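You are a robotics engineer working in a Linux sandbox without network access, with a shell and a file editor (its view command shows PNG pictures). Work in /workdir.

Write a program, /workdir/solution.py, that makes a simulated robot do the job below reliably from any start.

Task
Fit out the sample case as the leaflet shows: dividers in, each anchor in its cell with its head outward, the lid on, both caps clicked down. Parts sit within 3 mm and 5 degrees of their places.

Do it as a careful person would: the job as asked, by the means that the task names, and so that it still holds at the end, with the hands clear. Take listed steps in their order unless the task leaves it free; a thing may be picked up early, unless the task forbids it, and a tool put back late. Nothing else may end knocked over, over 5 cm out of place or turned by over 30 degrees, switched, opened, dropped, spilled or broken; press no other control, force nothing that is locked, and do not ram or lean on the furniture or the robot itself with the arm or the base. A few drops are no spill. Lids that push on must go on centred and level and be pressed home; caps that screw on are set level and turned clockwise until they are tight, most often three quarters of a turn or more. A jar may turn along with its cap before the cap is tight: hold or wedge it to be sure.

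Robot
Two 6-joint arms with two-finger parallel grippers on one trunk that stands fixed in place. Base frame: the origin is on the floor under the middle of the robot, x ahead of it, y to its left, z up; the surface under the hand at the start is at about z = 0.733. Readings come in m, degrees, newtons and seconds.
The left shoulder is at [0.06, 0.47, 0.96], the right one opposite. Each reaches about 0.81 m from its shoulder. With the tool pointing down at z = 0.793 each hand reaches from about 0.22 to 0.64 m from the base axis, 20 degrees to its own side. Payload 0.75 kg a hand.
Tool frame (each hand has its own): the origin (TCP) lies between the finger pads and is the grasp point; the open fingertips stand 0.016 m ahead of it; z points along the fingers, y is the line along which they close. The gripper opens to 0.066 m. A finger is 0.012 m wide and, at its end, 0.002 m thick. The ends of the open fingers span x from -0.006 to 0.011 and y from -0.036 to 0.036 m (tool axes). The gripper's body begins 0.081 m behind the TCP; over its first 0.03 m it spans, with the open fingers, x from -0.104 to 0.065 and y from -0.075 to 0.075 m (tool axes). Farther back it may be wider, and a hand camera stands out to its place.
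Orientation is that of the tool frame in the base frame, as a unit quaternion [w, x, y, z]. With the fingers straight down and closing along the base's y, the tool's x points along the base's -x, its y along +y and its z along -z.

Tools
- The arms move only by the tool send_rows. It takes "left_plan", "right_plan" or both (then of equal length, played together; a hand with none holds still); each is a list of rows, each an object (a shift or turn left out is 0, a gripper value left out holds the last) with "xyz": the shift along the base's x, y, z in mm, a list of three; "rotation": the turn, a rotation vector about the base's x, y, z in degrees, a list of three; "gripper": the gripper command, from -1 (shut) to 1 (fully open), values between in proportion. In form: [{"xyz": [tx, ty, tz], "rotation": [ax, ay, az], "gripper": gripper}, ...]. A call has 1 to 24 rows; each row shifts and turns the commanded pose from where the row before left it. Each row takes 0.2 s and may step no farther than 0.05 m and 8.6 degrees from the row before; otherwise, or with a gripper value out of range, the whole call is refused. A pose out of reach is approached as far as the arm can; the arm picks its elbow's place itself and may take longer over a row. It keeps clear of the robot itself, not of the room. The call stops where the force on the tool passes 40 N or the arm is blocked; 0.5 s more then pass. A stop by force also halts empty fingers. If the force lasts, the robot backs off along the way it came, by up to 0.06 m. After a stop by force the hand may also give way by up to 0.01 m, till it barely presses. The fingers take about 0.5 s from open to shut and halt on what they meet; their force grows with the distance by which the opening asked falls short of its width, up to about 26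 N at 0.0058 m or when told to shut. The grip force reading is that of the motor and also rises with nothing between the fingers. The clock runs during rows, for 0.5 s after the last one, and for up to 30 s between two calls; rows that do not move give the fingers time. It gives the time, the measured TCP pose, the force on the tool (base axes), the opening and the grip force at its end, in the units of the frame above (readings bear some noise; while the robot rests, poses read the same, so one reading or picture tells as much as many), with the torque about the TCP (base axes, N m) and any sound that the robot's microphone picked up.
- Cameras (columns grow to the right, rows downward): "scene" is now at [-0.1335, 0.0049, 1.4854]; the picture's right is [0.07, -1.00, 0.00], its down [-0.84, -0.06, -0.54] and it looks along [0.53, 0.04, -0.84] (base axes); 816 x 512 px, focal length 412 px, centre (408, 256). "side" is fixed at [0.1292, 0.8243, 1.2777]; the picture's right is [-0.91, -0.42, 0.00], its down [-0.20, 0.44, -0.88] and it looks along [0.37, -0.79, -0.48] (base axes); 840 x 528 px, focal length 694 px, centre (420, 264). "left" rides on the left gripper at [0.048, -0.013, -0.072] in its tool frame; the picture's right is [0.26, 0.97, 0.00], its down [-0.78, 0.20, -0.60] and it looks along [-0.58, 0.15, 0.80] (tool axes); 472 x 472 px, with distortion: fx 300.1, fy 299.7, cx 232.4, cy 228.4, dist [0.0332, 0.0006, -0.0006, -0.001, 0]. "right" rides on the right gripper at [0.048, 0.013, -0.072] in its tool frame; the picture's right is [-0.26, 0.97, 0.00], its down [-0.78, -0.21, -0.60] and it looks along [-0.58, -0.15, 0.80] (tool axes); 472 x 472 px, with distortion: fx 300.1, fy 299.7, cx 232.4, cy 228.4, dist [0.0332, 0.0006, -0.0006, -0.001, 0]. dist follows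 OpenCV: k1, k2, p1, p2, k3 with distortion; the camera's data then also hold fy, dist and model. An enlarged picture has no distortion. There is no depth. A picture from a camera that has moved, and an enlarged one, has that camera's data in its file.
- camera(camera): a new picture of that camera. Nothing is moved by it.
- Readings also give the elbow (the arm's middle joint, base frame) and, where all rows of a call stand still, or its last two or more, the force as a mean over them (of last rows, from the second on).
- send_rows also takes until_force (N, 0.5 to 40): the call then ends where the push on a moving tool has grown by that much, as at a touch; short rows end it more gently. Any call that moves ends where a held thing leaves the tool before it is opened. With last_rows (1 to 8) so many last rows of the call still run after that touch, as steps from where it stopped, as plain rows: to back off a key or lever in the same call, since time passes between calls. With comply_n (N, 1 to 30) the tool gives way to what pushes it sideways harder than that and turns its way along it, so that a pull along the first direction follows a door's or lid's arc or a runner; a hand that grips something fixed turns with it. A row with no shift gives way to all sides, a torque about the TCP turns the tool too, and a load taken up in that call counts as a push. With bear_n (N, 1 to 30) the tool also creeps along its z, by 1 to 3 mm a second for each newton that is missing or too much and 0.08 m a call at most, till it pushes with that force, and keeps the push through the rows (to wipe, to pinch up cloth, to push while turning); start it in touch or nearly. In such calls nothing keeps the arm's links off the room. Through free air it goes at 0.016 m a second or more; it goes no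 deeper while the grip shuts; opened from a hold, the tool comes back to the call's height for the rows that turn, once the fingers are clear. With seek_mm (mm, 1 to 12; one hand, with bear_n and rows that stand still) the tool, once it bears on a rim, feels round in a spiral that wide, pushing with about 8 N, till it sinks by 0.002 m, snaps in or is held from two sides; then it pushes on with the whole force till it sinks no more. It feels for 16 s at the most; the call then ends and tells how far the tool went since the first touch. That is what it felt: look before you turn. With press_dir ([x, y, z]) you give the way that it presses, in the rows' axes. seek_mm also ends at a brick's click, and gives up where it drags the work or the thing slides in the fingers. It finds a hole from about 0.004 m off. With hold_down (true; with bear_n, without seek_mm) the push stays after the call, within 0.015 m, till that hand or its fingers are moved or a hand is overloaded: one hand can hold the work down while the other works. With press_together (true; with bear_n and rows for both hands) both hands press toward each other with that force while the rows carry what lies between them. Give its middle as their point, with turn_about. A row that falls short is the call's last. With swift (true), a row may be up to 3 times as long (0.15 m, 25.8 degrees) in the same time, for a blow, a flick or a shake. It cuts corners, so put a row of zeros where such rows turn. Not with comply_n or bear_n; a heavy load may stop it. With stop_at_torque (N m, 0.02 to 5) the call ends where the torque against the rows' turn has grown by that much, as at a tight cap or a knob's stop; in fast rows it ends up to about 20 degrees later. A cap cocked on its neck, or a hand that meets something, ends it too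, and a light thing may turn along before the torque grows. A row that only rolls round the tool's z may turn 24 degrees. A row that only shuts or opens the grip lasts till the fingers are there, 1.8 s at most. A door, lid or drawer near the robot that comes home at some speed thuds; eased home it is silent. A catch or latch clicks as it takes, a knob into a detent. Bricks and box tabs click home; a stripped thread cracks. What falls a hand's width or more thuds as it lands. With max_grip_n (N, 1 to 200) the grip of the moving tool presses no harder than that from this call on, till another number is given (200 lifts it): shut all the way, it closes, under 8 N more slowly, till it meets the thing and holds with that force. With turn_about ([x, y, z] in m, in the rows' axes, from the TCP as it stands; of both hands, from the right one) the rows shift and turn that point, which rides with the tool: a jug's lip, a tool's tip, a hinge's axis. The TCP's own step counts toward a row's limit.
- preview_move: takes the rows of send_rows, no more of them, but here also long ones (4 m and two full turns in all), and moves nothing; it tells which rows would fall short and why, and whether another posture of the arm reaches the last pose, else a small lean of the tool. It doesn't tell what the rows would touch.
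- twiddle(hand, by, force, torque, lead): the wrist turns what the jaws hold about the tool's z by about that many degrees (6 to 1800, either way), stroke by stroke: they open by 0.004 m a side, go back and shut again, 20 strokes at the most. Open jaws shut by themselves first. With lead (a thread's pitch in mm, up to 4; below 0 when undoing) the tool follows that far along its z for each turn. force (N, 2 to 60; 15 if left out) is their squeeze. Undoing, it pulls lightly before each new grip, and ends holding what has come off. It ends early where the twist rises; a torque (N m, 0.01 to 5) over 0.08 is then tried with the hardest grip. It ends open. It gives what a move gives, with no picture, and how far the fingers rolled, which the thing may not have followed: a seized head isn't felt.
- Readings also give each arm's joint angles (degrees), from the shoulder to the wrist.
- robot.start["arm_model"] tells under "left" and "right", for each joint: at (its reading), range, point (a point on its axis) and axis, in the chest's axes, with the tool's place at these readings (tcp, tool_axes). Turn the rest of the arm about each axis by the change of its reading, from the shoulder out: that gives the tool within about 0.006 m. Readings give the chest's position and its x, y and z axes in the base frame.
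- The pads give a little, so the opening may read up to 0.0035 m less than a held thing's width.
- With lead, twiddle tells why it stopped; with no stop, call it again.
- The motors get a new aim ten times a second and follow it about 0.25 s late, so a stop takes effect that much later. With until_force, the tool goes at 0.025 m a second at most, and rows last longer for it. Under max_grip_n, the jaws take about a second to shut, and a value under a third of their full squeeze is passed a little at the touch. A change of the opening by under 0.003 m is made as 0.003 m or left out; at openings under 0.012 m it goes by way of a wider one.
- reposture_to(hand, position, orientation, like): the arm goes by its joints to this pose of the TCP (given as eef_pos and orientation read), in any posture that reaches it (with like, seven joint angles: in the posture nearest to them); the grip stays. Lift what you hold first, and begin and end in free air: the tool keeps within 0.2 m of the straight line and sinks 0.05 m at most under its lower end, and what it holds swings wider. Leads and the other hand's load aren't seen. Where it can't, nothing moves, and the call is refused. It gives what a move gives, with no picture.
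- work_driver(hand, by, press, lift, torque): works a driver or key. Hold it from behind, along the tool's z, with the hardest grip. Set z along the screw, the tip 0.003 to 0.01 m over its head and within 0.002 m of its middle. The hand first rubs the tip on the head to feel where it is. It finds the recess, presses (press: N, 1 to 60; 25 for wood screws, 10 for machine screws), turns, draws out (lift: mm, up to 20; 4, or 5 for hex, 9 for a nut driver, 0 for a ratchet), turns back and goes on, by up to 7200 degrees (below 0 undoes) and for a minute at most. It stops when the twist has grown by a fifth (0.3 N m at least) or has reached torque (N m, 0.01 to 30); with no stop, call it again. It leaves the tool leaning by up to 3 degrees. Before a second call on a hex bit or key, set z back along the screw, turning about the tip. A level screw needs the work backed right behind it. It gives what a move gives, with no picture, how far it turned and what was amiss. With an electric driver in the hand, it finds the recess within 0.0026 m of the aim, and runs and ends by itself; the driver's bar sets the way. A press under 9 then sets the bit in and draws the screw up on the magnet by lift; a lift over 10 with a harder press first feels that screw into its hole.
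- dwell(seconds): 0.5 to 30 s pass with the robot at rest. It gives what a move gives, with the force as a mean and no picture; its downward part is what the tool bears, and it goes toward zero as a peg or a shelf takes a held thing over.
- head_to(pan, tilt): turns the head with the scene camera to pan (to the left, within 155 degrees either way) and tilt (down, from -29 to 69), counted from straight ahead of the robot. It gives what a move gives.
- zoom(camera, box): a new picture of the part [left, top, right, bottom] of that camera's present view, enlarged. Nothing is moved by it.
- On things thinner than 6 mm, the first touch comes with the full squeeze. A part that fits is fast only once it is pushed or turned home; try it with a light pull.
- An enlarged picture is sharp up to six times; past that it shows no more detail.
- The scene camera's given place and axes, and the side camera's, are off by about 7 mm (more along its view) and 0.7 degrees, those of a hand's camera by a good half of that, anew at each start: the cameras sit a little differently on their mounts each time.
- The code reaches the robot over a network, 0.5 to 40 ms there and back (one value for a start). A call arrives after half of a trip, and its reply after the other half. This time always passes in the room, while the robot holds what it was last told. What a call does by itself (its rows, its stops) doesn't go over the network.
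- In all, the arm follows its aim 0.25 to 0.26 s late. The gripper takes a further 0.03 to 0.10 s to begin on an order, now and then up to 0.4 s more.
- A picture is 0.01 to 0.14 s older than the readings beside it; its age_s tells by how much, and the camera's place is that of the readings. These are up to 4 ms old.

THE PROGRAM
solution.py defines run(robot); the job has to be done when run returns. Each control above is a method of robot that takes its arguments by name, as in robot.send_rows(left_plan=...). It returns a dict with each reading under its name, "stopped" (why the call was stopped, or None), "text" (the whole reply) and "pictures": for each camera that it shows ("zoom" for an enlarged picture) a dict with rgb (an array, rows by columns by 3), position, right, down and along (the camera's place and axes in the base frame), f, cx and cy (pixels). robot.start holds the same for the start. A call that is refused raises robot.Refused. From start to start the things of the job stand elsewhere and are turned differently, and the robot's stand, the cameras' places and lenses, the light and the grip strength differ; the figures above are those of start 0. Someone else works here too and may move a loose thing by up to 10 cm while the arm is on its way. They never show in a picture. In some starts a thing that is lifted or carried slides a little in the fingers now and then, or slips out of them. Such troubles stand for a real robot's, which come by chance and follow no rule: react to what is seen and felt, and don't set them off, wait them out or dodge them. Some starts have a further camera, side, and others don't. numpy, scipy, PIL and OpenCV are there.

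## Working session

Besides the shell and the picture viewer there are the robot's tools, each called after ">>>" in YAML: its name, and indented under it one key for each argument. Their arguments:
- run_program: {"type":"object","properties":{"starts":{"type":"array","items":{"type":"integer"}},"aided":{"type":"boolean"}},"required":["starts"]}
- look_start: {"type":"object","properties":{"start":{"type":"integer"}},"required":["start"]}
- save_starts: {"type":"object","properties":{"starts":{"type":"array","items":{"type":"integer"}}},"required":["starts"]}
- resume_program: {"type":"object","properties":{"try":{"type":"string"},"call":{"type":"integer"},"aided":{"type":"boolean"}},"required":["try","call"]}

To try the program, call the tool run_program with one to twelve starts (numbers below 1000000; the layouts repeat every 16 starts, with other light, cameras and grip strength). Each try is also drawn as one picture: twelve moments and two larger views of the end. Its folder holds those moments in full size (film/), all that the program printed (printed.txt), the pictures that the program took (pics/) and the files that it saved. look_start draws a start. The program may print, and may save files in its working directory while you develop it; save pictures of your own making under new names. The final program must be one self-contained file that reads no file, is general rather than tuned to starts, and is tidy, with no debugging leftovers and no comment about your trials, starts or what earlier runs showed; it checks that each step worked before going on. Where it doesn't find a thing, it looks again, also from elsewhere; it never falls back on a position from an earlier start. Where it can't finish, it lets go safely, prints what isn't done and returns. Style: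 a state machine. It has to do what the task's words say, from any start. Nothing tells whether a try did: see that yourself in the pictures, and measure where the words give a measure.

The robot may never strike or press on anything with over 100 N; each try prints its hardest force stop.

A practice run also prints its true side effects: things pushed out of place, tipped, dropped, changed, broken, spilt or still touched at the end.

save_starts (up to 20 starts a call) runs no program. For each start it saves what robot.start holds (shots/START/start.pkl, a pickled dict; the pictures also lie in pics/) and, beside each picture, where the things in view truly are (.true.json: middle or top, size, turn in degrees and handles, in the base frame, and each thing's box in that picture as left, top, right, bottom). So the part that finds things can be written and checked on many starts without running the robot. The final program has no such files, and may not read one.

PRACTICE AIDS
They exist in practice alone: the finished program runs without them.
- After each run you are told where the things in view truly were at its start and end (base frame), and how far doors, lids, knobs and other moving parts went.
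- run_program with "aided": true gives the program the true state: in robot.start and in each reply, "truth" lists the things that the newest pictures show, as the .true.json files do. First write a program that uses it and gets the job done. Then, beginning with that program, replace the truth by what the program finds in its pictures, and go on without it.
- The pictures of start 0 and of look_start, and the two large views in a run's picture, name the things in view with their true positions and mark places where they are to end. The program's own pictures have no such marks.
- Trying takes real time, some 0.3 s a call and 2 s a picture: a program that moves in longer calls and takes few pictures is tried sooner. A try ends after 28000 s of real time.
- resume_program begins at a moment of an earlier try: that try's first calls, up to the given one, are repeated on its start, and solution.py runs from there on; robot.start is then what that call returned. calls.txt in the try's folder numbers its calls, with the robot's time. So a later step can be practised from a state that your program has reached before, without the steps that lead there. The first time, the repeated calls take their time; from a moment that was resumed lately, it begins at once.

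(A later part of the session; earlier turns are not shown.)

```bash
cd /workdir && cat src/30_vision.py src/40_overview.py src/50_chain.py
```

```text
# --------------------------------------------------------------------------------------------- vision

# Per colour, counted from the table's green: mean log(red / green), log(blue / green) and log(brightness),
# their standard deviations, and the correlation of the first two.
PALETTE = np.array([
    [0.00, 0.00, -0.10, 0.032, 0.042, 0.35, -0.45],
    [0.46, -0.29, -0.42, 0.065, 0.080, 0.40, -0.3],
    [0.04, 0.29, -0.70, 0.045, 0.060, 0.35, -0.6],
    [1.00, -0.08, -0.55, 0.200, 0.070, 0.40, -0.2],
    [0.15, 0.025, -0.05, 0.040, 0.040, 0.45, -0.4],
    [0.12, 0.10, -1.05, 0.045, 0.055, 0.30, -0.3],
    [0.27, -0.14, 0.00, 0.070, 0.070, 0.40, -0.5],
    [0.085, 0.12, 0.15, 0.045, 0.045, 0.38, 0.1],
    [0.45, -0.93, -0.45, 0.140, 0.250, 0.45, -0.7],
    [0.335, -0.215, -0.75, 0.045, 0.055, 0.35, -0.4],
])
EDGE_MARGIN = 3


def tints(rgb):
    """log(red / green), log(blue / green) and log(brightness)."""
    logs = np.log(rgb + 8.0)
    return np.stack([logs[..., 0] - logs[..., 1], logs[..., 2] - logs[..., 1],
                     np.log(rgb.mean(axis=-1) + 8.0)], axis=-1)


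def unlikeness(tint, colour):
    """The squared distance of tints from a colour of the palette, in standard deviations."""
    model = PALETTE[colour].astype(np.float32)
    z, rho = (tint - model[..., :3]) / model[..., 3:6], model[..., 6]
    return (z[..., 0] ** 2 - 2 * rho * z[..., 0] * z[..., 1] + z[..., 1] ** 2) / (1 - rho ** 2) + z[..., 2] ** 2


class Camera(Frame):
    """A camera's frame (x right, y down, z ahead) and the tint in which it sees the table."""

    def __init__(self, name, picture, pose, parent=None):
        super().__init__(pose, parent)
        self.name, self.f = name, picture["f"]
        self.centre = np.array([picture["cx"], picture["cy"]])
        self.size = np.array(picture["rgb"].shape[1::-1])
        self.table_tint = None

    def box_around(self, points):
        """The part of the camera's full view that holds the points, or None if they are out of view."""
        local = apply(inverse(self.world()), points)
        pixels = local[:, :2] / np.maximum(local[:, 2:], 10) * self.f + self.centre
        low, high = np.maximum(pixels.min(axis=0), 0), np.minimum(pixels.max(axis=0), self.size)
        if np.any(high <= low):
            return None
        half = self.size * np.max(np.r_[(high - low) / self.size, 1 / 6]) / 2
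        middle = np.clip((low + high) / 2, half, self.size - half)
        return [int(round(v)) for v in np.r_[middle - half, middle + half]]


def given_pose(picture):
    """The camera's pose in the base frame, as the robot tells it."""
    axes = np.column_stack([picture["right"], picture["down"], picture["along"]])
    return pose_of(np.array(picture["position"]) * 1000, Rotation.from_matrix(axes).as_matrix())


class View:
    """A picture without distortion, and the camera that took it."""

    def __init__(self, camera, picture):
        self.camera, self.f = camera, picture["f"]
        self.centre = np.array([picture["cx"], picture["cy"]]) - 0.5
        self.rgb = cv2.GaussianBlur(np.asarray(picture["rgb"], np.float32), (0, 0), 0.7)
        self.size = np.array(self.rgb.shape[1::-1])
        self.table_tint = camera.table_tint = self.find_table_tint(camera.table_tint)

    def find_table_tint(self, guess):
        """The commonest green of the picture, or the green that is nearest to the guess."""
        tint = tints(cv2.resize(self.rgb, None, fx=0.125, fy=0.125, interpolation=cv2.INTER_AREA)).reshape(-1, 3)
        tint = tint[(np.abs(tint[:, 0] + tint[:, 1] + 0.21) < 0.09) & (tint[:, 0] < 0.03) & (tint[:, 2] > np.log(45))]
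        if guess is None:
            guesses = np.vstack([[-0.1, -0.1, np.log(120)], tint[::8]])
            guess = guesses[np.argmax((np.linalg.norm(guesses[:, None, :2] - tint[:, :2], axis=2) < 0.02).sum(axis=1))]
        for radius in (0.05, 0.03):
            near = np.linalg.norm(tint[:, :2] - guess[:2], axis=1) < radius
            if near.sum() > 60:
                guess = np.median(tint[near], axis=0)
        return guess

    def tints(self, rgb):
        return tints(rgb) - self.table_tint.astype(np.float32)

    def pixels(self, local):
        return local[..., :2] / np.maximum(local[..., 2:], 1e-3) * self.f + self.centre

    def project(self, points):
        return self.pixels(apply(inverse(self.camera.world()), points))

    def rays(self, pixels):
        return np.column_stack([(pixels - self.centre) / self.f, np.ones(len(pixels))])

    def contains(self, pixels, margin=0):
        return np.all((pixels >= margin) & (pixels <= self.size - 1 - margin), axis=-1)

    def sample(self, pixels):
        pixels = pixels.astype(np.float32)
        return cv2.remap(self.rgb, pixels[..., 0], pixels[..., 1], cv2.INTER_LINEAR, borderMode=cv2.BORDER_REPLICATE)

    def cast(self, pixels, bodies):
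        """The depth and the colour that the models predict at the pixels."""
        rays, eye = self.rays(pixels), self.camera.world()
        depth, colour = np.full(len(rays), np.inf), np.full(len(rays), TABLE)
        for body in bodies:
            local = inverse(body.world()) @ eye
            its_depth, its_colour = body.shape.hit(local[:3, 3], rays @ local[:3, :3].T)
            nearer = its_depth < depth
            depth[nearer], colour[nearer] = its_depth[nearer], its_colour[nearer]
        return depth, colour

    def silhouette(self, body, count):
        """Points spread along the silhouettes of a body's pieces (camera frame), and their outward normals."""
        shape, local = body.shape, inverse(self.camera.world()) @ body.world()
        facing = shape.planes @ inverse(local)[:, 3] > 0
        edges = shape.edges[facing[shape.edges[:, 2]] != facing[shape.edges[:, 3]]]
        a, b = apply(local, shape.points[edges[:, 0]]), apply(local, shape.points[edges[:, 1]])
        across = np.cross(a, b)
        across *= -np.sign(np.sum(across * apply(local, shape.middles[edges[:, 4]]), axis=1))[:, None]
        low, high = (5 - self.centre) / self.f, (self.size - 6 - self.centre) / self.f
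        walls = np.array([[1, 0, -low[0]], [0, 1, -low[1]], [-1, 0, high[0]], [0, -1, high[1]]])
        at_a, rate = a @ walls.T, (b - a) @ walls.T + 1e-12
        begin = np.maximum(np.where(rate > 0, -at_a / rate, 0).max(axis=1), 0)
        end = np.minimum(np.where(rate < 0, -at_a / rate, 1).min(axis=1), 1)
        seen = end > begin
        a, b, across = (a + (b - a) * begin[:, None])[seen], (a + (b - a) * end[:, None])[seen], across[seen]
        lengths = np.linalg.norm(self.pixels(b) - self.pixels(a), axis=1)
        spacing, ends = max(3.0, lengths.sum() / count), np.cumsum(lengths)
        marks = np.arange(spacing / 2, lengths.sum() - 1e-6, spacing)
        edge = np.searchsorted(ends, marks)
        share = ((ends[edge] - marks) / lengths[edge])[:, None]
        weight_a, weight_b = share / a[edge, 2:], (1 - share) / b[edge, 2:]
        normals = across[edge, :2] / (np.linalg.norm(across[edge, :2], axis=1, keepdims=True) + 1e-12)
        return (a[edge] * weight_a + b[edge] * weight_b) / (weight_a + weight_b), normals


class Outline:
    """The places where a view should show a body's edge, and the matching edges that it shows near them."""

    def __init__(self, view, body, bodies, reach):
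        self.view, self.body, self.reach = view, body, int(np.ceil(reach))
        local, normals = view.silhouette(body, 1600 if len(body.shape.pieces) > 20 else 450)
        pixels = view.pixels(local)
        probes = [pixels + normals * offset for offset in (-EDGE_MARGIN, 0.4, EDGE_MARGIN + 1)]
        depth, colour = (v.reshape(3, -1) for v in view.cast(np.vstack(probes), bodies))
        keep = ((depth[1] > local[:, 2] * (1 - 2 / view.f) - 0.5) & (colour[1] == colour[2])
                & (colour[0] != colour[2]) & np.isin(colour[0], body.shape.colours) & (colour[2] != UNKNOWN))
        self.points = apply(inverse(body.world()) @ view.camera.world(), local[keep])
        self.pixels, self.normals = pixels[keep], normals[keep]
        self.inside, self.outside = colour[0, keep], colour[2, keep]
        self.count = int(keep.sum())
        self.offsets, self.quality = self.find_edges() if self.count else (None, None)
        self.misfit = np.full(self.count, np.inf)

    def find_edges(self):
        """Along each normal, the offsets of the three likeliest edges, and how likely they are."""
        margin, steps = EDGE_MARGIN, np.arange(-self.reach - EDGE_MARGIN, self.reach + EDGE_MARGIN + 1)
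        line = self.pixels[:, None] + steps[None, :, None] * self.normals[:, None]
        along = (self.normals[:, ::-1] * [1, -1])[:, None]
        rgb = np.mean([self.view.sample(line + along * k) for k in (-1.5, 0, 1.5)], axis=0)
        tint = self.view.tints(rgb)
        as_inside, as_outside = unlikeness(tint, self.inside[:, None]), unlikeness(tint, self.outside[:, None])
        inward = 1 / (1 + ((as_inside + 3) / (as_outside + 3)) ** 2)
        match = ((inward / (1 + (as_inside / 30) ** 2))[:, :-2 * margin]
                 * ((1 - inward) / (1 + (as_outside / 30) ** 2))[:, 2 * margin:])
        change = rgb[:, 2:] - rgb[:, :-2]
        change = np.linalg.norm(change - 0.7 * change.mean(axis=2, keepdims=True), axis=2)
        before, here, after = (change[:, margin - 1 + k:change.shape[1] - margin + 1 + k] for k in (-1, 0, 1))
        score = match * ((here >= before) & (here > after)) * here / (here + 6)
        best = np.argsort(-score, axis=1)[:, :3]
        fraction = (after - before) / (2 * np.maximum(2 * here - before - after, 1e-6))
        return best - self.reach + np.take_along_axis(fraction, best, 1), np.take_along_axis(score, best, 1)

    def common_shift(self):
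        """The offsets along the normals under the one shift in the picture that suits the most edges."""
        width = max(1.5, self.reach / 7)
        steps = np.arange(-7, 8) * self.reach / 7
        shifts = np.array([s for s in itertools.product(steps, steps) if norm(s) <= self.reach + 0.1])
        offsets = shifts @ self.normals.T
        votes = (self.quality / (1 + ((self.offsets - offsets[..., None]) / width) ** 2)).max(axis=2).sum(axis=1)
        return offsets[np.argmax(votes * (1 - 0.15 * np.linalg.norm(shifts, axis=1) / self.reach))]

    def equations(self, frames, width, expected=0.0):
        """The misfits in pixels, their weights, and how they change with small motions of the frames."""
        view, eye = self.view, self.view.camera.world()
        world = apply(self.body.world(), self.points)
        local = apply(inverse(eye), world)
        misfits = self.offsets - np.sum((view.pixels(local) - self.pixels) * self.normals, axis=1)[:, None]
        weights = self.quality * (self.quality > 0.08) / (1 + ((misfits.T - expected).T / width) ** 2) ** 2
        pick = np.arange(self.count), weights.argmax(axis=1)
        self.misfit = np.where(weights[pick] > 0, misfits[pick], np.inf)
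        slope = np.column_stack([self.normals, -np.sum(self.normals * local[:, :2], axis=1) / local[:, 2]])
        slope = (slope * view.f / local[:, 2:]) @ eye[:3, :3].T
        rows = np.zeros((self.count, 6 * len(frames)))
        for i, frame in enumerate(frames):
            sign = (frame in self.body.lineage()) - (frame in view.camera.lineage())
            if sign:
                pose = frame.world()
                rows[:, 6 * i:6 * i + 3] = sign * slope @ pose[:3, :3]
                rows[:, 6 * i + 3:6 * i + 6] = sign * np.cross(world - pose[:3, 3], slope) @ pose[:3, :3]
        return misfits[pick], weights[pick], rows


class Fit:
    """Moves the free frames until the targets' outlines lie on the edges that the views show.

    free gives for each such frame how far it may be off, as standard deviations in its level axes.
    bodies are all that may be in the pictures. reach is how far off an edge is sought, in mm at the target.
    """

    def __init__(self, views, targets, bodies, free, reach):
        self.frames = list(free)
        self.before = [frame.pose for frame in self.frames]
        self.stiffness = block_diag(*[frame.level_axes().T @ np.diag(1 / np.maximum(free[frame], 1e-5) ** 2)
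                                      @ frame.level_axes() for frame in self.frames])
        self.information = self.stiffness
        reaches = [reach]
        while reaches[-1] > 1.6:
            reaches.append(reaches[-1] / 3)
        for stage, distance in enumerate(reaches):
            outlines = (Outline(view, body, bodies, self.in_pixels(distance, view, body))
                        for view in views for body in targets)
            self.outlines = [outline for outline in outlines if outline.count >= 4]
            if stage == 0 and reach > 2:
                self.step(0.3, [outline.common_shift() for outline in self.outlines])
            for width in (0.4, 0.25, 0.15, 0.1):
                self.step(width)

    @staticmethod
    def in_pixels(distance, view, body):
        depth = norm(body.world()[:3, 3] - view.camera.world()[:3, 3])
        return np.clip(distance * view.f / max(depth, 90), 4, 70)

    def step(self, width, expected=None):
        local = [difference(inverse(before) @ frame.pose, np.eye(4)) for frame, before in zip(self.frames, self.before)]
        matrix, vector = self.stiffness.copy(), -self.stiffness @ np.concatenate(local)
        for i, outline in enumerate(self.outlines):
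            misfits, weights, rows = outline.equations(self.frames, max(1.2, width * outline.reach),
                                                       0.0 if expected is None else expected[i])
            matrix += rows.T @ (rows * weights[:, None])
            vector += rows.T @ (weights * misfits)
        self.information = matrix
        for frame, change in zip(self.frames, np.linalg.solve(matrix, vector).reshape(-1, 6)):
            frame.pose = frame.pose @ moved(np.eye(4), change)

    def misfits(self, body=None, camera=None):
        return np.concatenate([np.zeros(0)] + [o.misfit for o in self.outlines
                                               if body in (None, o.body) and camera in (None, o.view.camera)])

    def matches(self, body=None, camera=None):
        """How many points of the outline lie on an edge."""
        return int(np.sum(np.abs(self.misfits(body, camera)) < 1.5))

    def share(self, body=None, camera=None):
        """The share of the outline that lies on an edge."""
        return self.matches(body, camera) / max(len(self.misfits(body, camera)), 10)

    def covariance(self, frame):
        at = 6 * self.frames.index(frame)
        return np.linalg.inv(self.information)[at:at + 6, at:at + 6]

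    def undo(self):
        for frame, pose in zip(self.frames, self.before):
            frame.pose = pose



# ------------------------------------------------------------------------------------- table overview

GRID_STEP, GRID_ORIGIN, GRID_SHAPE = 2.5, np.array([100.0, -720.0]), (330, 576)


def cells_of(points):
    """The rows and columns of the table grid under the points."""
    cells = np.rint((np.asarray(points)[..., :2] - GRID_ORIGIN) / GRID_STEP).astype(int)
    return tuple(np.moveaxis(np.clip(cells, 0, np.array(GRID_SHAPE) - 1), -1, 0))


def paint(grid, points, value, origin=GRID_ORIGIN):
    """Fills the convex hull of the points, as seen from above."""
    corners = np.rint((points[:, 1::-1] - origin[::-1]) / GRID_STEP * 16).astype(np.int32)
    cv2.fillConvexPoly(grid, cv2.convexHull(corners), float(value), shift=4)


def grown(grid, distance):
    size = 2 * int(round(distance / GRID_STEP)) + 1
    return cv2.dilate(grid.astype(np.float32), cv2.getStructuringElement(cv2.MORPH_ELLIPSE, (size, size)))


def patch(half_x, half_y, x=0.0, y=0.0):
    return box((x - half_x, x + half_x), (y - half_y, y + half_y), [0])


class Overview:
    """The table as seen from above, put together from views of one camera."""

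    def __init__(self, views):
        self.views, self.eye = views, views[0].camera.world()[:3, 3]
        self.layers = {}

    def colours(self, height):
        """The colour seen at each cell of a level plane."""
        if height not in self.layers:
            places = np.dstack([np.dstack(np.indices(GRID_SHAPE)) * GRID_STEP + GRID_ORIGIN,
                                np.full(GRID_SHAPE, height)])
            tint = np.full(GRID_SHAPE + (3,), 9, np.float32)
            for view in self.views:
                pixels = view.project(places)
                seen = view.contains(pixels, 1)
                tint[seen] = view.tints(view.sample(pixels)[seen])
            distance = np.array([unlikeness(tint, colour) + 2 * np.log(PALETTE[colour, 3:6].prod() / 3e-4)
                                 for colour in range(UNKNOWN)] + [np.full(GRID_SHAPE, 30)])
            self.layers[height] = distance.argmin(axis=0)
        return self.layers[height]

    def covered(self, bodies, height):
        """The cells of a level plane at which the bodies are seen."""
        grid = np.zeros(GRID_SHAPE, np.float32)
        for body in bodies:
            pose = body.world()
            for piece in body.shape.pieces:
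                rays = apply(pose, piece) - self.eye
                paint(grid, self.eye + rays * (height - self.eye[2]) / np.minimum(rays[:, 2:], -50), 1)
        return grown(grid, 3) > 0

    def search(self, pattern, height, known, count=1, turns=60):
        """The likeliest poses of a pattern, best first, each with a score of up to 1.

        The pattern lists colours and patches: these colours are on these patches and not around them.
        """
        free = ~self.covered(known, height)
        evidence = [(np.isin(self.colours(height), colours) & free).astype(np.float32) for colours, _ in pattern]
        radius = max(np.linalg.norm(np.vstack(patches), axis=1).max() for _, patches in pattern)
        half = int(radius / GRID_STEP) + 8
        best, best_yaw = np.zeros(GRID_SHAPE, np.float32), np.zeros(GRID_SHAPE)
        for yaw in np.arange(turns * len(pattern)) * np.pi / turns:
            score = 0
            for seen, (_, patches) in zip(evidence, pattern):
                inside = np.zeros((2 * half + 1,) * 2, np.float32)
                for corners in patches:
                    paint(inside, apply(turn(z=yaw), corners), 1, np.full(2, -half * GRID_STEP))
                around = grown(inside, 16) - grown(inside, 7)
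                score = score + cv2.filter2D(seen, -1, inside / inside.sum() - around / around.sum()) / len(pattern)
            best_yaw[score > best] = yaw
            best = np.maximum(best, score)
        found = []
        while len(found) < count and best.max() > 0.15:
            cell = np.unravel_index(best.argmax(), GRID_SHAPE)
            pose = shift(*(np.array(cell) * GRID_STEP + GRID_ORIGIN)) @ turn(z=best_yaw[cell])
            found.append((pose, float(best[cell])))
            size = np.abs(np.vstack([corners for _, patches in pattern for corners in patches])).max(axis=0)
            paint(best, apply(pose, patch(size[0] + 14, size[1] + 12)), 0)
        return found


# ----------------------------------------------------------------------------------------- kinematics

JOINTS = [0, 1, 3, 4, 5, 6]
WRIST_BEHIND = 200.0


def downward(yaw, lean=0.0):
    """The hand's axes, fingers down and camera toward yaw. A positive lean takes the wrist away from that side."""
    return turn(z=yaw) @ turn(x=np.pi) @ turn(y=lean)


def wrist_of(pose):
    return pose[:3, 3] - WRIST_BEHIND * pose[:3, 2]


class Chain:
    """The six joints of an arm, in the base frame."""

    def __init__(self, start, side):
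        model = start["arm_model"][side]
        chest = pose_of(np.array(start["chest position"]) * 1000, np.array(start["chest axes"]).T)
        self.at = np.array(model["at"])[JOINTS] * DEG
        self.limits = np.array(model["range"])[JOINTS] * DEG
        self.points = apply(chest, np.array(model["point"])[JOINTS] * 1000)
        self.axes = np.array([unit(chest[:3, :3] @ model["axis"][j]) for j in JOINTS])
        axes = Rotation.from_matrix(chest[:3, :3] @ np.array(model["tool_axes"]).T).as_matrix()
        self.tool = pose_of(apply(chest, np.array(model["tcp"]) * 1000), axes)
        self.shoulder = self.points[1]

    def forward(self, joints):
        """The tool's pose, and its shift and turn per radian of each joint."""
        pose, points, axes = np.eye(4), [], []
        for point, axis, angle in zip(self.points, self.axes, joints - self.at):
            points.append(apply(pose, point))
            axes.append(pose[:3, :3] @ axis)
            swing = rotation(axis * angle)
            pose = pose @ pose_of(point - swing @ point, swing)
        pose = pose @ self.tool
        return pose, np.hstack([np.cross(axes, pose[:3, 3] - points), axes]).T

    def stretch(self, pose):
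        """How far the wrist is from the shoulder."""
        return norm(wrist_of(pose) - self.shoulder)

    def solve(self, goal):
        """The joint angles, with the elbow up and the wrist bent down, that come nearest to a pose."""
        joints = np.array([0, 20, 90, 0, 0, 0]) * DEG
        swing = bearing(wrist_of(goal) - self.shoulder) - bearing(wrist_of(self.tool) - self.shoulder)
        joints[0] = self.at[0] + self.axes[0, 2] * wrap(swing)
        for _ in range(12):
            pose, rates = self.forward(joints)
            miss = wrist_of(goal) - wrist_of(pose)
            if norm(miss) < 1:
                break
            wrist_rates = rates[:3, :3] - WRIST_BEHIND * np.cross(rates[3:, :3].T, pose[:3, 2]).T
            joints[:3] += np.clip(np.linalg.solve(wrist_rates, miss), -0.5, 0.5)
            joints[2] = max(joints[2], 5 * DEG)
        pose, rates = self.forward(joints)
        roll, bend = rates[3:, 3], rates[3:, 4]
        wrist = np.column_stack([roll, bend, np.cross(roll, bend)])
        joints[3:] = Rotation.from_matrix(wrist.T @ goal[:3, :3] @ pose[:3, :3].T @ wrist).as_euler("XYX")
        return self.refine(goal, joints)

    def refine(self, goal, joints):
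        for _ in range(2):
            pose, rates = self.forward(joints)
            joints = joints + np.clip(np.linalg.solve(rates, difference(goal, pose)), -0.1, 0.1)
        return joints

    def strain(self, pose):
        """0 for a pose that the arm takes with ease, 1 at the bounds of what it should be asked."""
        if self.stretch(pose) > 600:
            return 1 + (self.stretch(pose) - 590) / 70
        joints = self.solve(pose)
        room = np.minimum(joints - self.limits[:, 0], self.limits[:, 1] - joints).min() / DEG
        return max(0.0, (self.stretch(pose) - 520) / 70, (22 - room) / 12,
                   (abs(joints[3]) / DEG - 65) / 20, (28 - joints[4] / DEG) / 14)
```

```bash
cd /workdir && cat data.py viz.py mont.py tmp/e0.py; ls tmp runs
```

```text
import pickle, cv2, numpy as np, glob
def load(run):
    log=pickle.load(open(run+'/log.pkl','rb')); out=[]; last=log[0][2]
    for i,(n,k,o) in enumerate(log):
        if 'left_eef_pos' in o: last=o
        if i and o['pictures']:
            c,p=list(o['pictures'].items())[0]
            out.append(dict(i=i,tag=o.get('tag'),cam=k['camera'],pic=p,kind=c,last=last,truth=o.get('truth')))
    files=[f for f in glob.glob(run+'/pics/*.png') if '/000_' not in f]
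    files.sort(key=lambda f:int(f.split('/')[-1].split('_')[0]))
    assert len(files)==len(out),(len(files),len(out))
    for f,o in zip(files,out): o['file']=f
    return log,out
def pic(o):
    p=dict(o['pic']); p['rgb']=cv2.imread(o['file'])[...,::-1].copy(); return p
def proj(p,X):
    d=np.asarray(X)-p['position']*1000; z=d@p['along']
    return np.stack([p['cx']+p['f']*(d@p['right'])/z-.5,p['cy']+p['f']*(d@p['down'])/z-.5],-1)
def rect(p,O,a,b,xr,yr,s=8,grid=5,pj=None):
    xs=np.arange(xr[0]*s,xr[1]*s)/s; ys=np.arange(yr[1]*s,yr[0]*s,-1)/s
    X=O+xs[None,:,None]*a+ys[:,None,None]*b
    uv=(pj(X) if pj else proj(p,X)).astype(np.float32)
    im=cv2.remap(p['rgb'],uv[...,0],uv[...,1],cv2.INTER_CUBIC)[...,::-1].copy()
    im=np.uint8(np.clip(im*(120/np.median(im)),0,255)); ov=im.copy()
    for x in range(-300,300,grid):
        if xr[0]<=x<xr[1]:
            c=int((x-xr[0])*s); cv2.line(ov,(c,0),(c,im.shape[0]),(255,255,0),1)
            if x%(2*grid)==0: cv2.putText(im,str(x),(c+1,10),0,0.35,(0,0,255)); cv2.putText(ov,str(x),(c+1,10),0,0.35,(0,0,255))
    for y in range(-300,300,grid):
        if yr[0]<y<=yr[1]:
            c=int((yr[1]-y)*s); cv2.line(ov,(0,c),(im.shape[1],c),(255,255,0),1)
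            if y%(2*grid)==0: cv2.putText(im,str(y),(0,c-1),0,0.35,(0,0,255)); cv2.putText(ov,str(y),(0,c-1),0,0.35,(0,0,255))
    return cv2.addWeighted(im,0.75,ov,0.25,0)
import cv2, numpy as np
import core as C
def draw(fit,view,scale=1.0):
    im=np.uint8(np.clip(view.rgb[...,::-1]*1.2,0,255)).copy()
    if scale!=1: im=cv2.resize(im,None,fx=scale,fy=scale,interpolation=cv2.INTER_CUBIC)
    for o in fit.outlines:
        if o.view is not view: continue
        px=(view.project(C.apply(o.body.world(),o.points))+.5)*scale-.5
        for p,m in zip(px,o.misfit):
            cv2.circle(im,(int(p[0]*8),int(p[1]*8)),8,(0,255,0) if abs(m)<1.5 else (255,0,255),-1,cv2.LINE_AA,3)
    return im
def tpose(t,z0):
    return C.shift(t['centre'][0]*1000,t['centre'][1]*1000,0)@C.turn(z=t['yaw']*C.DEG)
def truth_bodies(T):
    case=[t for t in T if 'case' in t['name']][0]; z0=case['foot_top_z'][0]*1000; B=[]
    for t in T:
        n=t['name']; P=tpose(t,z0)
        if 'case' in n: B.append(C.Body(n,C.case_shape(),P))
        elif 'red' in n:
            B.append(C.Body(n,C.divider_shape(C.RED,C.CROSS_HALF,C.GROOVES,True),C.raised(P,C.RACK_FLOOR))); B.append(C.Body('rack',C.rack_shape(),P@C.shift(y=52)))
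        elif 'white' in n: B.append(C.Body(n,C.divider_shape(C.WHITE,C.LONG_HALF,(0.,),False),C.raised(P,C.RACK_FLOOR)))
        else:
            m,h,_=n.split(); B.append(C.Body(n,C.anchor_shape(C.GOLD if m=='gold' else C.SILVER,h),P@C.lying_anchor(h)))
    return B,z0
import sys, cv2, numpy as np
def mont(files,out,cols=2,scale=1.0):
    ims=[cv2.imread(f) if isinstance(f,str) else f for f in files]
    h=max(i.shape[0] for i in ims); w=max(i.shape[1] for i in ims)
    rows=(len(ims)+cols-1)//cols
    G=np.zeros((rows*h,cols*w,3),np.uint8)
    for k,i in enumerate(ims):
        G[k//cols*h:k//cols*h+i.shape[0],k%cols*w:k%cols*w+i.shape[1]]=i
        if isinstance(files[k],str): cv2.putText(G,files[k].split('/')[-1][:-4],(k%cols*w+3,k//cols*h+14),0,0.45/min(1,scale),(0,255,255),1)
    if scale!=1: G=cv2.resize(G,None,fx=scale,fy=scale,interpolation=cv2.INTER_AREA if scale<1 else cv2.INTER_CUBIC)
    cv2.imwrite(out,G)
if __name__=='__main__':
    mont(sys.argv[4:],sys.argv[1],int(sys.argv[2]),float(sys.argv[3]))
class A:
    def __init__(s,rb,side): s.rb=rb; s.side=side; s.c=Chain(rb.start,side); s.aim=s.read()
    def read(s):
        w,x,y,z=s.rb.last[s.side+'_orientation']; return pose_of(np.array(s.rb.last[s.side+'_eef_pos'])*1000,Rotation.from_quat([x,y,z,w]).as_matrix())
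    def go(s,*goals,g=None,hold=0,pace=35,**kw):
        rows=[]
        for goal in goals:
            a=s.aim; qa,qb=s.c.solve(a),s.c.solve(goal)
            n=int(max(1,np.ceil(norm(goal[:3,3]-a[:3,3])/pace)))
            while 1:
                P=[a]+[pose_of(a[:3,3]+(goal-a)[:3,3]*t,s.c.forward(qa+(qb-qa)*t)[0][:3,:3]) for t in np.arange(1,n)/n]+[goal]
                D=[difference(y,x) for x,y in zip(P,P[1:])]
                if max(norm(d[3:]) for d in D)<8.4*DEG: break
                n+=1
            rows+=[{'xyz':d[:3].tolist(),'rotation':(d[3:]/DEG).tolist()} for d in D]; s.aim=goal
        rows+=[{} for _ in range(hold)]
        if g is not None: rows[0]['gripper']=g
        for i in range(0,len(rows),24):
            r=s.rb.send_rows(**{s.side+'_plan':rows[i:i+24]},**kw)
            if r['stopped'] or 'out of reach' in r['text']: print('STOP',r['stopped'],[l for l in r['text'].split('\n') if 'reach' in l]); break
        s.rb.log[-1][2]['cmd']=(s.side,s.aim); return r
    def show(s,t=''):
        d=difference(s.read(),s.aim); r=s.rb.last; print(t,r['time'],d[:3],d[3:]/DEG,r[s.side+'_force'])
    def repost(s,P):
        x,y,z,w=Rotation.from_matrix(P[:3,:3]).as_quat(); r=s.rb.reposture_to(hand=s.side,position=(P[:3,3]/1000).tolist(),orientation=[w,x,y,z]); s.aim=P; return r
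runs:
002_start0
003_start0
004_start0
005_start0
006_start0
007_start0
007_start1
007_start2
007_start3
007_start4
007_start5
007_start6
007_start7
008_start10
008_start11
008_start12
008_start13
008_start14
008_start15
008_start8
008_start9
009_start10

tmp:
a.png
an1.py
an2.py
b.png
bundle.pkl
e0.py
e1.py
e2.py
handfits.pkl
lag.pkl
pal.pkl
sc0.png
sc1.png
sc2.png
sc3.png
t1.py
t10.py
t11.py
t12.py
t13.py
t14.py
t2.py
t3.py
t4.py
t5.py
t6.py
t7.py
t8.py
t9.py
```

View /workdir/start0/pics/000_scene.png

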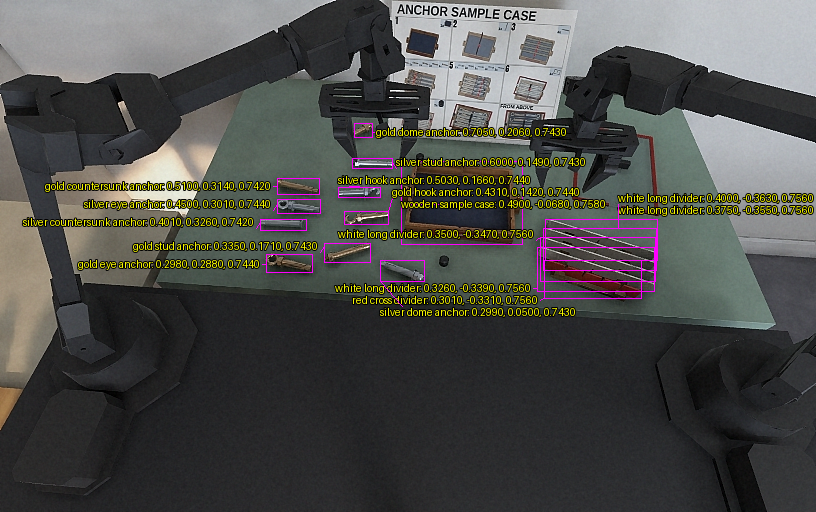

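```bash
cd /workdir && for f in 9 10 11 12 13 14; do echo "--- t$f"; cat tmp/t$f.py; done | cut -c1-260; cat tmp/e1.py
```

```text
--- t9
import sys,time,pickle; sys.path.insert(0,'.')
from core import *; import data, viz; from mont import mont
from scipy.optimize import least_squares
np.set_printoptions(precision=2,suppress=True,linewidth=200)
def tool(last,side):
    w,x,y,z=last[side+'_orientation']; return pose_of(np.array(last[side+'_eef_pos'])*1000,Rotation.from_quat([x,y,z,w]).as_matrix())
S=[]
for s in range(8,16):
    log,P=data.load(f'runs/008_start{s}')
    for side in ('left','right'):
        V=[]
        for o in [o for o in P if o['cam']==side and o['tag']=='fingers']:
            p=data.pic(o); m=inverse(tool(o['last'],side))@given_pose(p); v=View(Camera(side,p,m),p); v.g=o['last'][side+'_finger_gap']*1000; V.append(v)
        S.append(dict(s=s,side=side,V=V,m=m,d=np.zeros(6)))
# params: x+ tip, x- tip, y inner, thickness, inner edge dx,dy per h, outer edge dx,dy per h
th=np.array([-6,6,0,1.5,-.2,.1,.3,.47])
def segs(th,k,g):
    A=np.array([th[0],k*(g/2+th[2]),16]); B=np.array([th[1],k*(g/2+th[2]),16]); C=np.array([th[1],k*(g/2+th[2]+th[3]),16])
    return [(A,B,np.array([0,-k,0.])),(A,A+45*np.array([th[4],k*th[5],-1]),np.array([0,-k,0.])),(C,C+35*np.array([th[6],k*th[7],-1]),np.array([1,0,0.]))]
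ts=np.linspace(.12,.9,10)[:,None]
def pts(th,e,d):
    T=inverse(moved(e['m'],d)); out=[]
    for v in e['V']:
        P=[];N=[]
        for k in (-1,1):
            for a,b,o in segs(th,k,v.g):
                p=v.pixels(apply(T,a+(b-a)*ts)); n=unit((p[-1]-p[0])[::-1]*[1,-1]); n*=np.sign(n@(v.pixels(apply(T,a+o))-v.pixels(apply(T,a)))); P.append(p); N.append(np.tile(n,(10,1)))
        out.append((np.vstack(P),np.vstack(N)))
    return out
def find(e,R):
    e['E']=[]
    for v,(P,N) in zip(e['V'],pts(th,e,e['d'])):
        st=np.arange(-R,R+.1,.25); g=v.sample(P[:,None]+st[None,:,None]*N[:,None]); g=g[...,1]; g=np.minimum(g,np.exp(v.table_tint[2])*1.15)
        gr=g[:,8:]-g[:,:-8]; i=gr.argmax(1); e['E'].append((P+N*st[i+4][:,None],N,(gr.max(1)>12)&v.contains(P,5)))
def res(th,e,d): return np.r_[np.concatenate([np.sum((E-P)*N,1)*w for (E,N,w),(P,_) in zip(e['E'],pts(th,e,d))]),d/spread(8,8,8,.5,.5,.5)]
U=spread(1,1,1,1,1,1)
for R in (40,25,25,15,8,4,3,3):
    for e in S: find(e,R)
    for it in range(4):
        n=8+6*len(S); H=np.zeros((n,n)); g=np.zeros(n); rr=[]
        for i,e in enumerate(S):
            r=res(th,e,e['d']); J=np.array([(res(th+1e-4*np.eye(8)[j],e,e['d'])-r)/1e-4 for j in range(8)]+[(res(th,e,e['d']+1e-4*U*np.eye(6)[j])-r)/1e-4 for j in range(6)]).T
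            w=1/(1+(r/max(.5,R/8))**2); w[-6:]=1; ix=np.r_[:8,8+6*i:14+6*i]; H[np.ix_(ix,ix)]+=J.T@(J*w[:,None]); g[ix]-=J.T@(w*r); rr.append(np.median(np.abs(r)))
        H[:8,:8]+=np.diag([1,1,1,1,300,300,300,300])*(1e5 if R>20 else .1); dx=np.linalg.solve(H,g); th=th+dx[:8]
        for i,e in enumerate(S): e['d']=e['d']+dx[8+6*i:14+6*i]*U
    print(R,np.array2string(th,precision=3),np.array(rr))
for e in S: print(e['s'],e['side'],e['d']/U,e['V'][0].table_tint)
print(np.median([e['d']/U for e in S],0))
ims=[]
for e in S[:4]:
    v=e['V'][1]; im=cv2.resize(np.uint8(v.rgb[...,::-1]),None,fx=2,fy=2)
    for p in pts(th,e,e['d'])[1][0]: cv2.circle(im,(int(p[0]*2+1),int(p[1]*2+1)),2,(0,255,255),-1)
    ims.append(im[200:700,100:850])
mont(ims,'tmp/a.png',2,.8)
--- t10
import sys,time,pickle; sys.path.insert(0,'.')
from core import *; import data, viz; from mont import mont
from multiprocessing import Pool
def tool(last,side):
    w,x,y,z=last[side+'_orientation']; return pose_of(np.array(last[side+'_eef_pos'])*1000,Rotation.from_quat([x,y,z,w]).as_matrix())
def samples(v,B):
    px=np.random.default_rng(0).uniform([4,4],v.size-5,(12000,2)); c=[v.cast(px+d,B)[1] for d in ([0,0],[3,0],[-3,0],[0,3],[0,-3])]
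    ok=np.all(np.array(c)==c[0],0); return c[0][ok],v.tints(v.sample(px[ok][None])[0])
def job(s):
    log,P=data.load(f'runs/00{7+s//8}_start{s}'); B,z0=viz.truth_bodies(P[0]['truth']); out=[]
    full=data.pic(P[0]); cam=Camera('scene',full,raised(given_pose(full),-z0))
    V=[View(cam,data.pic(o)) for o in P if o['tag']=='tile']
    Fit(V,B,B,{cam:spread(7,7,12,1,1,1)},20)
    free={b:spread(.4,.4,0,0,0,.4) for b in B}; free[cam]=spread(7,7,12,1,1,1); f=Fit(V,B,B,free,3)
    for v in V: out.append((s,'scene',v.table_tint,*samples(v,B)))
    for o in [o for o in P if o['tag']=='view'][::2]:
        side=o['cam']; p=data.pic(o); T=tool(o['last'],side); m=inverse(T)@given_pose(p); hand=Frame(raised(T,-z0))
        cam=Camera(side,p,m,hand); g=o['last'][side+'_finger_gap']*1000
        F=[Body('f',finger_shape(k,UNKNOWN,8),shift(y=k*g/2),hand) for k in (-1,1)]; v=View(cam,p)
        Fit([v],B,B+F,{hand:spread(8,8,8,3,3,3)},25); f=Fit([v],B,B+F,{hand:spread(8,8,8,3,3,3)},8)
        if f.share()>.75: out.append((s,side,v.table_tint,*samples(v,B+F)))
    return out
out=sum(Pool(2).map(job,range(16)),[]); pickle.dump(out,open('tmp/pal.pkl','wb'))
np.set_printoptions(precision=3,suppress=True,linewidth=200)
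G=np.full((700,1400,3),255,np.uint8)
for k,cam in enumerate(('scene','hand')):
    O=[o for o in out if (o[1]=='scene')==(cam=='scene')]; C=np.concatenate([o[3] for o in O]); T=np.vstack([o[4] for o in O]); tt=np.array([o[2] for o in O]); print(cam,len(O),tt.min(0),tt.max(0),tt.mean(0))
    for c,n in enumerate('TABLE WOOD FELT RED WHITE BLACK GOLD SILVER BRASS RACK'.split()):
        t=T[C==c]
        if len(t)>5:
            print(n,len(t),np.median(t,0),(np.percentile(t,90,0)-np.percentile(t,10,0))/2.56,np.corrcoef(t.T)[[0,0,1],[1,2,2]])
            for p in t[::max(1,len(t)//1500)]: cv2.circle(G,(int(700*k+100+p[0]*400),int(250-p[1]*400)),1,[(0,160,0),(0,90,200),(120,0,0),(0,0,255),(255,0,255),(0,0,0),(0,210,230),(255,200,0),(0,255,0),(60,60,60)][c],-1)
cv2.imwrite('tmp/a.png',G)
--- t11
import sys,time,pickle; sys.path.insert(0,'.')
from core import *; import data, viz; from mont import mont
from multiprocessing import Pool
COL=np.array([(90,130,90),(0,90,200),(120,0,0),(0,0,255),(255,255,255),(0,0,0),(0,210,230),(255,200,150),(0,255,0),(30,60,90),(255,0,255)],np.uint8)
def job(s):
    log,P=data.load(f'runs/00{7+s//8}_start{s}'); full=data.pic(P[0]); cam=Camera('scene',full,raised(given_pose(full),-733))
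    V=[View(cam,data.pic(o)) for o in P if o['tag']=='tile']; t=time.time(); O=Overview(V); im=COL[O.colours(10)].copy()
    lid=[patch(LID_X,2,y=k*93) for k in (-1,1)]+[patch(2,LID_Y,x=k*132) for k in (-1,1)]
    txt=str(s)
    for pat,h,n,tn in (([((WOOD,FELT),[patch(CASE_X,CASE_Y)])],22,1,36),([((RED,),[patch(91,9,y=-52)]),((WHITE,),[patch(112,48,y=13)])],22,1,36),([((RED,),lid)],3,1,90),([((GOLD,),[patch(46,4.5)])],10,6,24),([((SILVER,),[patch(46,4.5)])],10,6,24),([((BLACK,),[
        R=O.search(pat,h,[],n,tn); txt+=' | '+' '.join('%.2f'%r[1] for r in R)
        for p,sc in R:
            for _,ps in pat:
                for c in ps: cv2.polylines(im,[cv2.convexHull(np.array(cells_of(apply(p,c*[1.1,1.3 if n==1 else 2,1] if n>1 else c))[::-1]).T.astype(np.int32).copy())],True,(255,255,0),1)
    print(txt,'%.1f'%(time.time()-t)); return im[::-1,::-1]
mont(Pool(2).map(job,range(16)),'tmp/a.png',4,.7)
--- t12
import sys,time,pickle; sys.path.insert(0,'.')
from core import *; import data, viz; from mont import mont
from multiprocessing import Pool
def tool(last,side):
    w,x,y,z=last[side+'_orientation']; return pose_of(np.array(last[side+'_eef_pos'])*1000,Rotation.from_quat([x,y,z,w]).as_matrix())
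def job(s):
    log,P=data.load(f'runs/008_start{s}'); B,z0=viz.truth_bodies(P[0]['truth'])
    full=data.pic(P[0]); cam=Camera('scene',full,raised(given_pose(full),-z0))
    V=[View(cam,data.pic(o)) for o in P if o['tag']=='tile']
    Fit(V,B,B,{cam:spread(7,7,12,1,1,1)},20); O=Overview(V)
    lid=[patch(LID_X,2,y=k*93) for k in (-1,1)]+[patch(2,LID_Y,x=k*132) for k in (-1,1)]
    b=Body('lid',lid_shape(),O.search([((RED,),lid)],3,B,1,90)[0][0]); B.append(b); f=Fit(V,[b],B,{b:spread(5,5,0,0,0,2)},8); txt='%d lid %.2f'%(s,f.share())
    for p,sc in O.search([((BLACK,),[lathe([(0,8)],2)])],10,B,2,1):
        if p[0,3]<700:
            b=Body('cap',cap_shape(),p); f=Fit(V,[b],B+[b],{b:spread(5,5)},8); txt+=' cap %.2f'%f.share()
            if f.share()>.4: B.append(b)
    for o in [o for o in P if o['tag']=='view'][::2]+[o for o in P if o['tag']=='fingers'][::3]:
        side=o['cam']; p=data.pic(o); T=tool(o['last'],side); m=inverse(T)@given_pose(p); hand=Frame(raised(T,-z0))
        cam=Camera(side,p,m,hand); g=o['last'][side+'_finger_gap']*1000
        v=View(cam,p); F=[Body('f',finger_shape(k,BLACK),shift(y=k*g/2),hand) for k in (-1,1)]; Fit([v],F,F,{cam:spread(5,5,5,.3,.3,.3)},12)
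        F=[Body('f',finger_shape(k,UNKNOWN,2),shift(y=k*g/2),hand) for k in (-1,1)]; v.F=F
        Fit([v],B,B+F,{hand:spread(8,8,8,3,3,3)},25); f=Fit([v],B,B+F,{hand:spread(8,8,8,3,3,3)},8)
        if f.share()>.5: V.append(v)
        txt+=' %.2f'%f.share()
    print(txt)
    for v in V: v.rgb=np.uint8(v.rgb+.5)
    return B,V
out=Pool(2).map(job,range(8,16)); pickle.dump(out,open('tmp/bundle.pkl','wb'))
--- t13
import sys,time,pickle; sys.path.insert(0,'.')
from core import *; import core, viz; from mont import mont
out=pickle.load(open('tmp/bundle.pkl','rb'))
def shape_for(n):
    if 'case' in n: return case_shape()
    if 'anchor' in n: m,h,_=n.split(); return anchor_shape(GOLD if m=='gold' else SILVER,h)
    if 'divider' in n: return divider_shape(RED,CROSS_HALF,GROOVES,True) if 'red' in n else divider_shape(WHITE,LONG_HALF,(0.,),False)
    return getattr(core,n+'_shape')()
ims=[]
for spec in sys.argv[1:]:
    name,pt,rad,n=spec.split(':'); pt=np.array(eval(pt),float); rad=float(rad); C=[]; sh=None
    for B,V in out:
        for b in B:
            if name in b.name:
                X=apply(b.world(),pt)
                for v in V[6:]:
                    l=apply(inverse(v.camera.world()),X); p=v.pixels(l)
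                    if l[2]>0 and v.contains(p,25) and v.cast(p+np.array([[0,0],[12,0],[-12,0],[0,12]]),v.F)[0].min()==np.inf: C.append((l[2],v,b,p))
    C.sort(key=lambda c:c[0])
    for z,v,b,p in C[:int(n)]:
        k=170/(rad*v.f/z); im=cv2.warpAffine(v.rgb[...,::-1],np.array([[k,0,170-k*p[0]],[0,k,170-k*p[1]]]),(340,340),flags=cv2.INTER_CUBIC); im=np.uint8(np.clip(im*1.4,0,255))
        sh=sh or shape_for(b.name); b.shape=sh; L,N=v.silhouette(b,6000); px=v.pixels(L); ok=v.cast(px+N*.4,[b])[0]>L[:,2]+(.8 if 'anchor' in b.name else -1)
        for q in (px[ok]-p)*k+170: cv2.circle(im,(int(q[0]*8),int(q[1]*8)),8,(0,255,255),-1,cv2.LINE_AA,3)
        ims.append(im)
mont(ims,'tmp/a.png',5)
--- t14
import sys,time,pickle; sys.path.insert(0,'.')
from core import *; import core
from multiprocessing import Pool
out=pickle.load(open('tmp/bundle.pkl','rb'))
src=open('src/10_head.py').read()+open('src/20_models.py').read()
src=src.replace('-49.5 if head in ("eye", "hook") else -49.0','TAIL_R if head in ("eye", "hook") else TAIL').replace('WASHER_AT[head], T','globals()["W_"+head], T').replace('shift(x=35.5)','shift(x=RING_X)').replace('[0, -10.5, 0]','[0, -RING_R, 0]').replace('
P0=dict(TAIL_R=-49.5,TAIL=-49,W_eye=11.5,W_hook=11.5,W_dome=27,W_stud=31,W_countersunk=47,RING_X=35.5,RING_R=10.5,RING_T=3.5,A0=-13,RX=75,RY=64,GAP=14,CH=2.5,LID_X=135.5,LID_Y=96.5,LID_FRAME=7,LID_HEIGHT=5,LID_PANE=4,HANDLE_X=5,HANDLE_Y=30,HANDLE_TOP=24,CAP_RA
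G={}; exec(src,G); RealShape=G['Shape']
def shape_for(n,P,real=True):
    G.update(P); G['Shape']=RealShape if real else (lambda pcs:np.vstack([c for _,c in pcs]))
    if 'case' in n: return G['case_shape']()
    if 'anchor' in n: m,h,_=n.split(); return G['anchor_shape'](GOLD if m=='gold' else SILVER,h)
    if 'divider' in n: return G['divider_shape'](RED,P['CROSS_HALF'],GROOVES,True) if 'red' in n else G['divider_shape'](WHITE,P['LONG_HALF'],(0.,),False)
    return G[n+'_shape']()
names=sorted({b.name for B,V in out for b in B}); K=list(P0); P=dict(P0); n=len(K)
for it in range(4):
    S={m:shape_for(m,P) for m in names}; D={m:np.array([(shape_for(m,{**P,k:P[k]+.01},False)-S[m].points)/.01 for k in K]) for m in names}
    H=np.eye(n)*1.; g=-np.array([P[k]-P0[k] for k in K],float); sh=[]
    for B,V in out:
        for b in B:
            b.shape=S[b.name]
            if not hasattr(b,'p0'): b.p0=b.pose
        free={b:(spread(.35,.35,0,0,0,.35) if b.name not in('lid','cap','rack') else spread(3,3,0,0,0,1)) for b in B}; free[V[0].camera]=spread(5,5,5,1,1,1)
        for v in V[6:]: free[v.camera.parent]=spread(5,5,5,1,1,1)
        for v in V: v.rgb=np.float32(v.rgb)
        f=Fit.__new__(Fit); f.frames=list(free); f.before=[getattr(fr,'p0',fr.pose) for fr in f.frames]
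        f.stiffness=block_diag(*[fr.level_axes().T@np.diag(1/np.maximum(free[fr],1e-5)**2)@fr.level_axes() for fr in f.frames])
        f.outlines=[o for o in (Outline(v,b,B+getattr(v,'F',[]),6) for v in V for b in B) if o.count>=4]
        for w in (.4,.25,.1): f.step(w)
        m=6*len(free); A=np.zeros((n+m,n+m)); A[n:,n:]=f.stiffness; r=np.zeros(n+m); r[n:]=-f.stiffness@np.concatenate([difference(inverse(b)@fr.pose,np.eye(4)) for fr,b in zip(f.frames,f.before)])
        for o in f.outlines:
            mis,w,rows=o.equations(f.frames,1.5); i=6*f.frames.index(o.body); s=o.body.shape
            a,b=s.points[s.edges[:,0]],s.points[s.edges[:,1]]; t=np.clip(np.einsum('pek,ek->pe',o.points[:,None]-a,b-a)/np.sum((b-a)**2,1),0,1)
            e=np.linalg.norm(a+t[...,None]*(b-a)-o.points[:,None],axis=2).argmin(1); t=t[np.arange(len(e)),e][:,None]; d=D[o.body.name]
            R=np.hstack([np.einsum('kpi,pi->pk',d[:,s.edges[e,0]]*(1-t)+d[:,s.edges[e,1]]*t,rows[:,i:i+3]),rows]); A+=R.T@(R*w[:,None]); r+=R.T@(w*mis)
        X=np.linalg.solve(A[n:,n:],A[n:,:n]); H+=A[:n,:n]-A[:n,n:]@X; g+=r[:n]-X.T@r[n:]; sh.append(f.share())
        for v in V: v.rgb=np.uint8(v.rgb)
    dx=np.linalg.solve(H,g); P={k:P[k]+d for k,d in zip(K,dx)}; print(np.round(sh,2))
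print({k:round(float(v),2) for k,v in P.items()}); print(np.sqrt(np.diag(np.linalg.inv(H))).round(2))
print([ (inverse(B[1].pose)@B[2].pose)[:2,3].round(1) for B,V in out])
class A:
    def __init__(s,rb,side): s.rb=rb; s.side=side; s.c=Chain(rb.start,side); s.aim=s.read()
    def read(s):
        w,x,y,z=s.rb.last[s.side+'_orientation']; return pose_of(np.array(s.rb.last[s.side+'_eef_pos'])*1000,Rotation.from_quat([x,y,z,w]).as_matrix())
    def go(s,*goals,g=None,hold=0,pace=35,**kw):
        rows=[]
        for goal in goals:
            a=s.aim; qa,qb=s.c.solve(a),s.c.solve(goal)
            n=int(max(1,np.ceil(norm(goal[:3,3]-a[:3,3])/pace)))
            while 1:
                P=[a]+[pose_of(a[:3,3]+(goal-a)[:3,3]*t,s.c.forward(qa+(qb-qa)*t)[0][:3,:3]) for t in np.arange(1,n)/n]+[goal]
                D=[difference(y,x) for x,y in zip(P,P[1:])]
                if max(norm(d[3:]) for d in D)<8.4*DEG: break
                n+=1
            rows+=[{'xyz':d[:3].tolist(),'rotation':(d[3:]/DEG).tolist()} for d in D]; s.aim=goal
        rows+=[{} for _ in range(hold)]
        if g is not None: rows[0]['gripper']=g
        for i in range(0,len(rows),24):
            r=s.rb.send_rows(**{s.side+'_plan':rows[i:i+24]},**kw)
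            if r['stopped'] or 'out of reach' in r['text']: print('STOP',r['stopped'],[l for l in r['text'].split('\n') if 'reach' in l]); break
        s.rb.log[-1][2]['cmd']=(s.side,s.aim); return r
    def show(s,t=''):
        d=difference(s.read(),s.aim); r=s.rb.last; print(t,r['time'],d[:3],d[3:]/DEG,r[s.side+'_force'])
    def repost(s,P):
        x,y,z,w=Rotation.from_matrix(P[:3,:3]).as_quat(); r=s.rb.reposture_to(hand=s.side,position=(P[:3,3]/1000).tolist(),orientation=[w,x,y,z]); s.aim=P; return r
def main(rb):
    L,R=A(rb,'left'),A(rb,'right'); T=rb.start['truth']
    case=[t for t in T if 'case' in t['name']][0]; z0=case['foot_top_z'][0]*1000; cc=np.array(case['centre'])*1000
    rng=np.random.default_rng(int(cc[0]))
    park=lambda sg:shift(250,sg*550,1050)@downward(np.pi)
    for arm,sg in ((L,1),(R,-1)):
        arm.go(raised(park(sg),-20)); r=arm.repost(park(sg)); arm.show('repost'); arm.go(hold=4); arm.show('held')
    print(r['text'][:200],r['text'][-300:])
    rb.head_to(pan=0,tilt=52); rb.tag='full'; rb.camera(camera='scene')
    rb.tag='tile'
    for y in (10,150):
        for x in (130,310,490): rb.zoom(camera='scene',box=[x,y,x+255,y+160])
    for arm,sg in ((L,1),(R,-1)):
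        arm.go(shift(520,sg*420,z0+130)@downward(sg*np.pi/2,25*DEG),hold=2)
        for g in (1,0.3,-0.3):
            arm.go(g=g,hold=2); rb.tag='fingers'; rb.zoom(camera=arm.side,box=[0,0,472,472])
        n=0
        while n<14:
            P=shift(rng.uniform(280,560),sg*rng.uniform(-60,380),z0+rng.uniform(95,130))@downward(np.pi+sg*rng.uniform(-100,100)*DEG,rng.uniform(-15,25)*DEG)
            if arm.c.strain(P)>0.9 or (P[0,3]>cc[0]+30 and abs(P[1,3]-cc[1])<330) or (n%2 and arm.c.stretch(P)<500): continue
            n+=1; q=arm.c.solve(P); s=rng.choice([-1,1],6); arm.go(P)
            for ss in (s,-s):
                W=arm.c.forward(q-ss*np.array([1.2,1.8,1.8,1,1,1.5])*DEG)[0]
                arm.go(W,W,P,hold=3); rb.log[-1][2]['signs']=ss
                if n<=6: rb.tag='view'; rb.zoom(camera=arm.side,box=[0,0,472,472])
        if sg==-1:
            P=shift(cc[0]-55,cc[1]-55,z0+100)@downward(45*DEG,22*DEG)
            if arm.c.strain(P)>1: P=shift(cc[0]-55,cc[1]-55,z0+100)@downward(225*DEG,-25*DEG)
            if arm.c.strain(P)<1:
                arm.go(P); arm.go(raised(P,-60),hold=3); arm.show('above'); a=arm.aim
                r=arm.go(raised(P,-100),pace=4,until_force=8); print(r['stopped'],r['text'][:300]); arm.aim=a; arm.show('touch'); arm.go(hold=3); arm.show('held')
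                arm.go(raised(a,50)); arm.go(raised(a,25),hold=3); arm.show('after')
                arm.go(raised(a,80))
        arm.go(park(sg))
    rb.head_to(pan=150,tilt=0)
```

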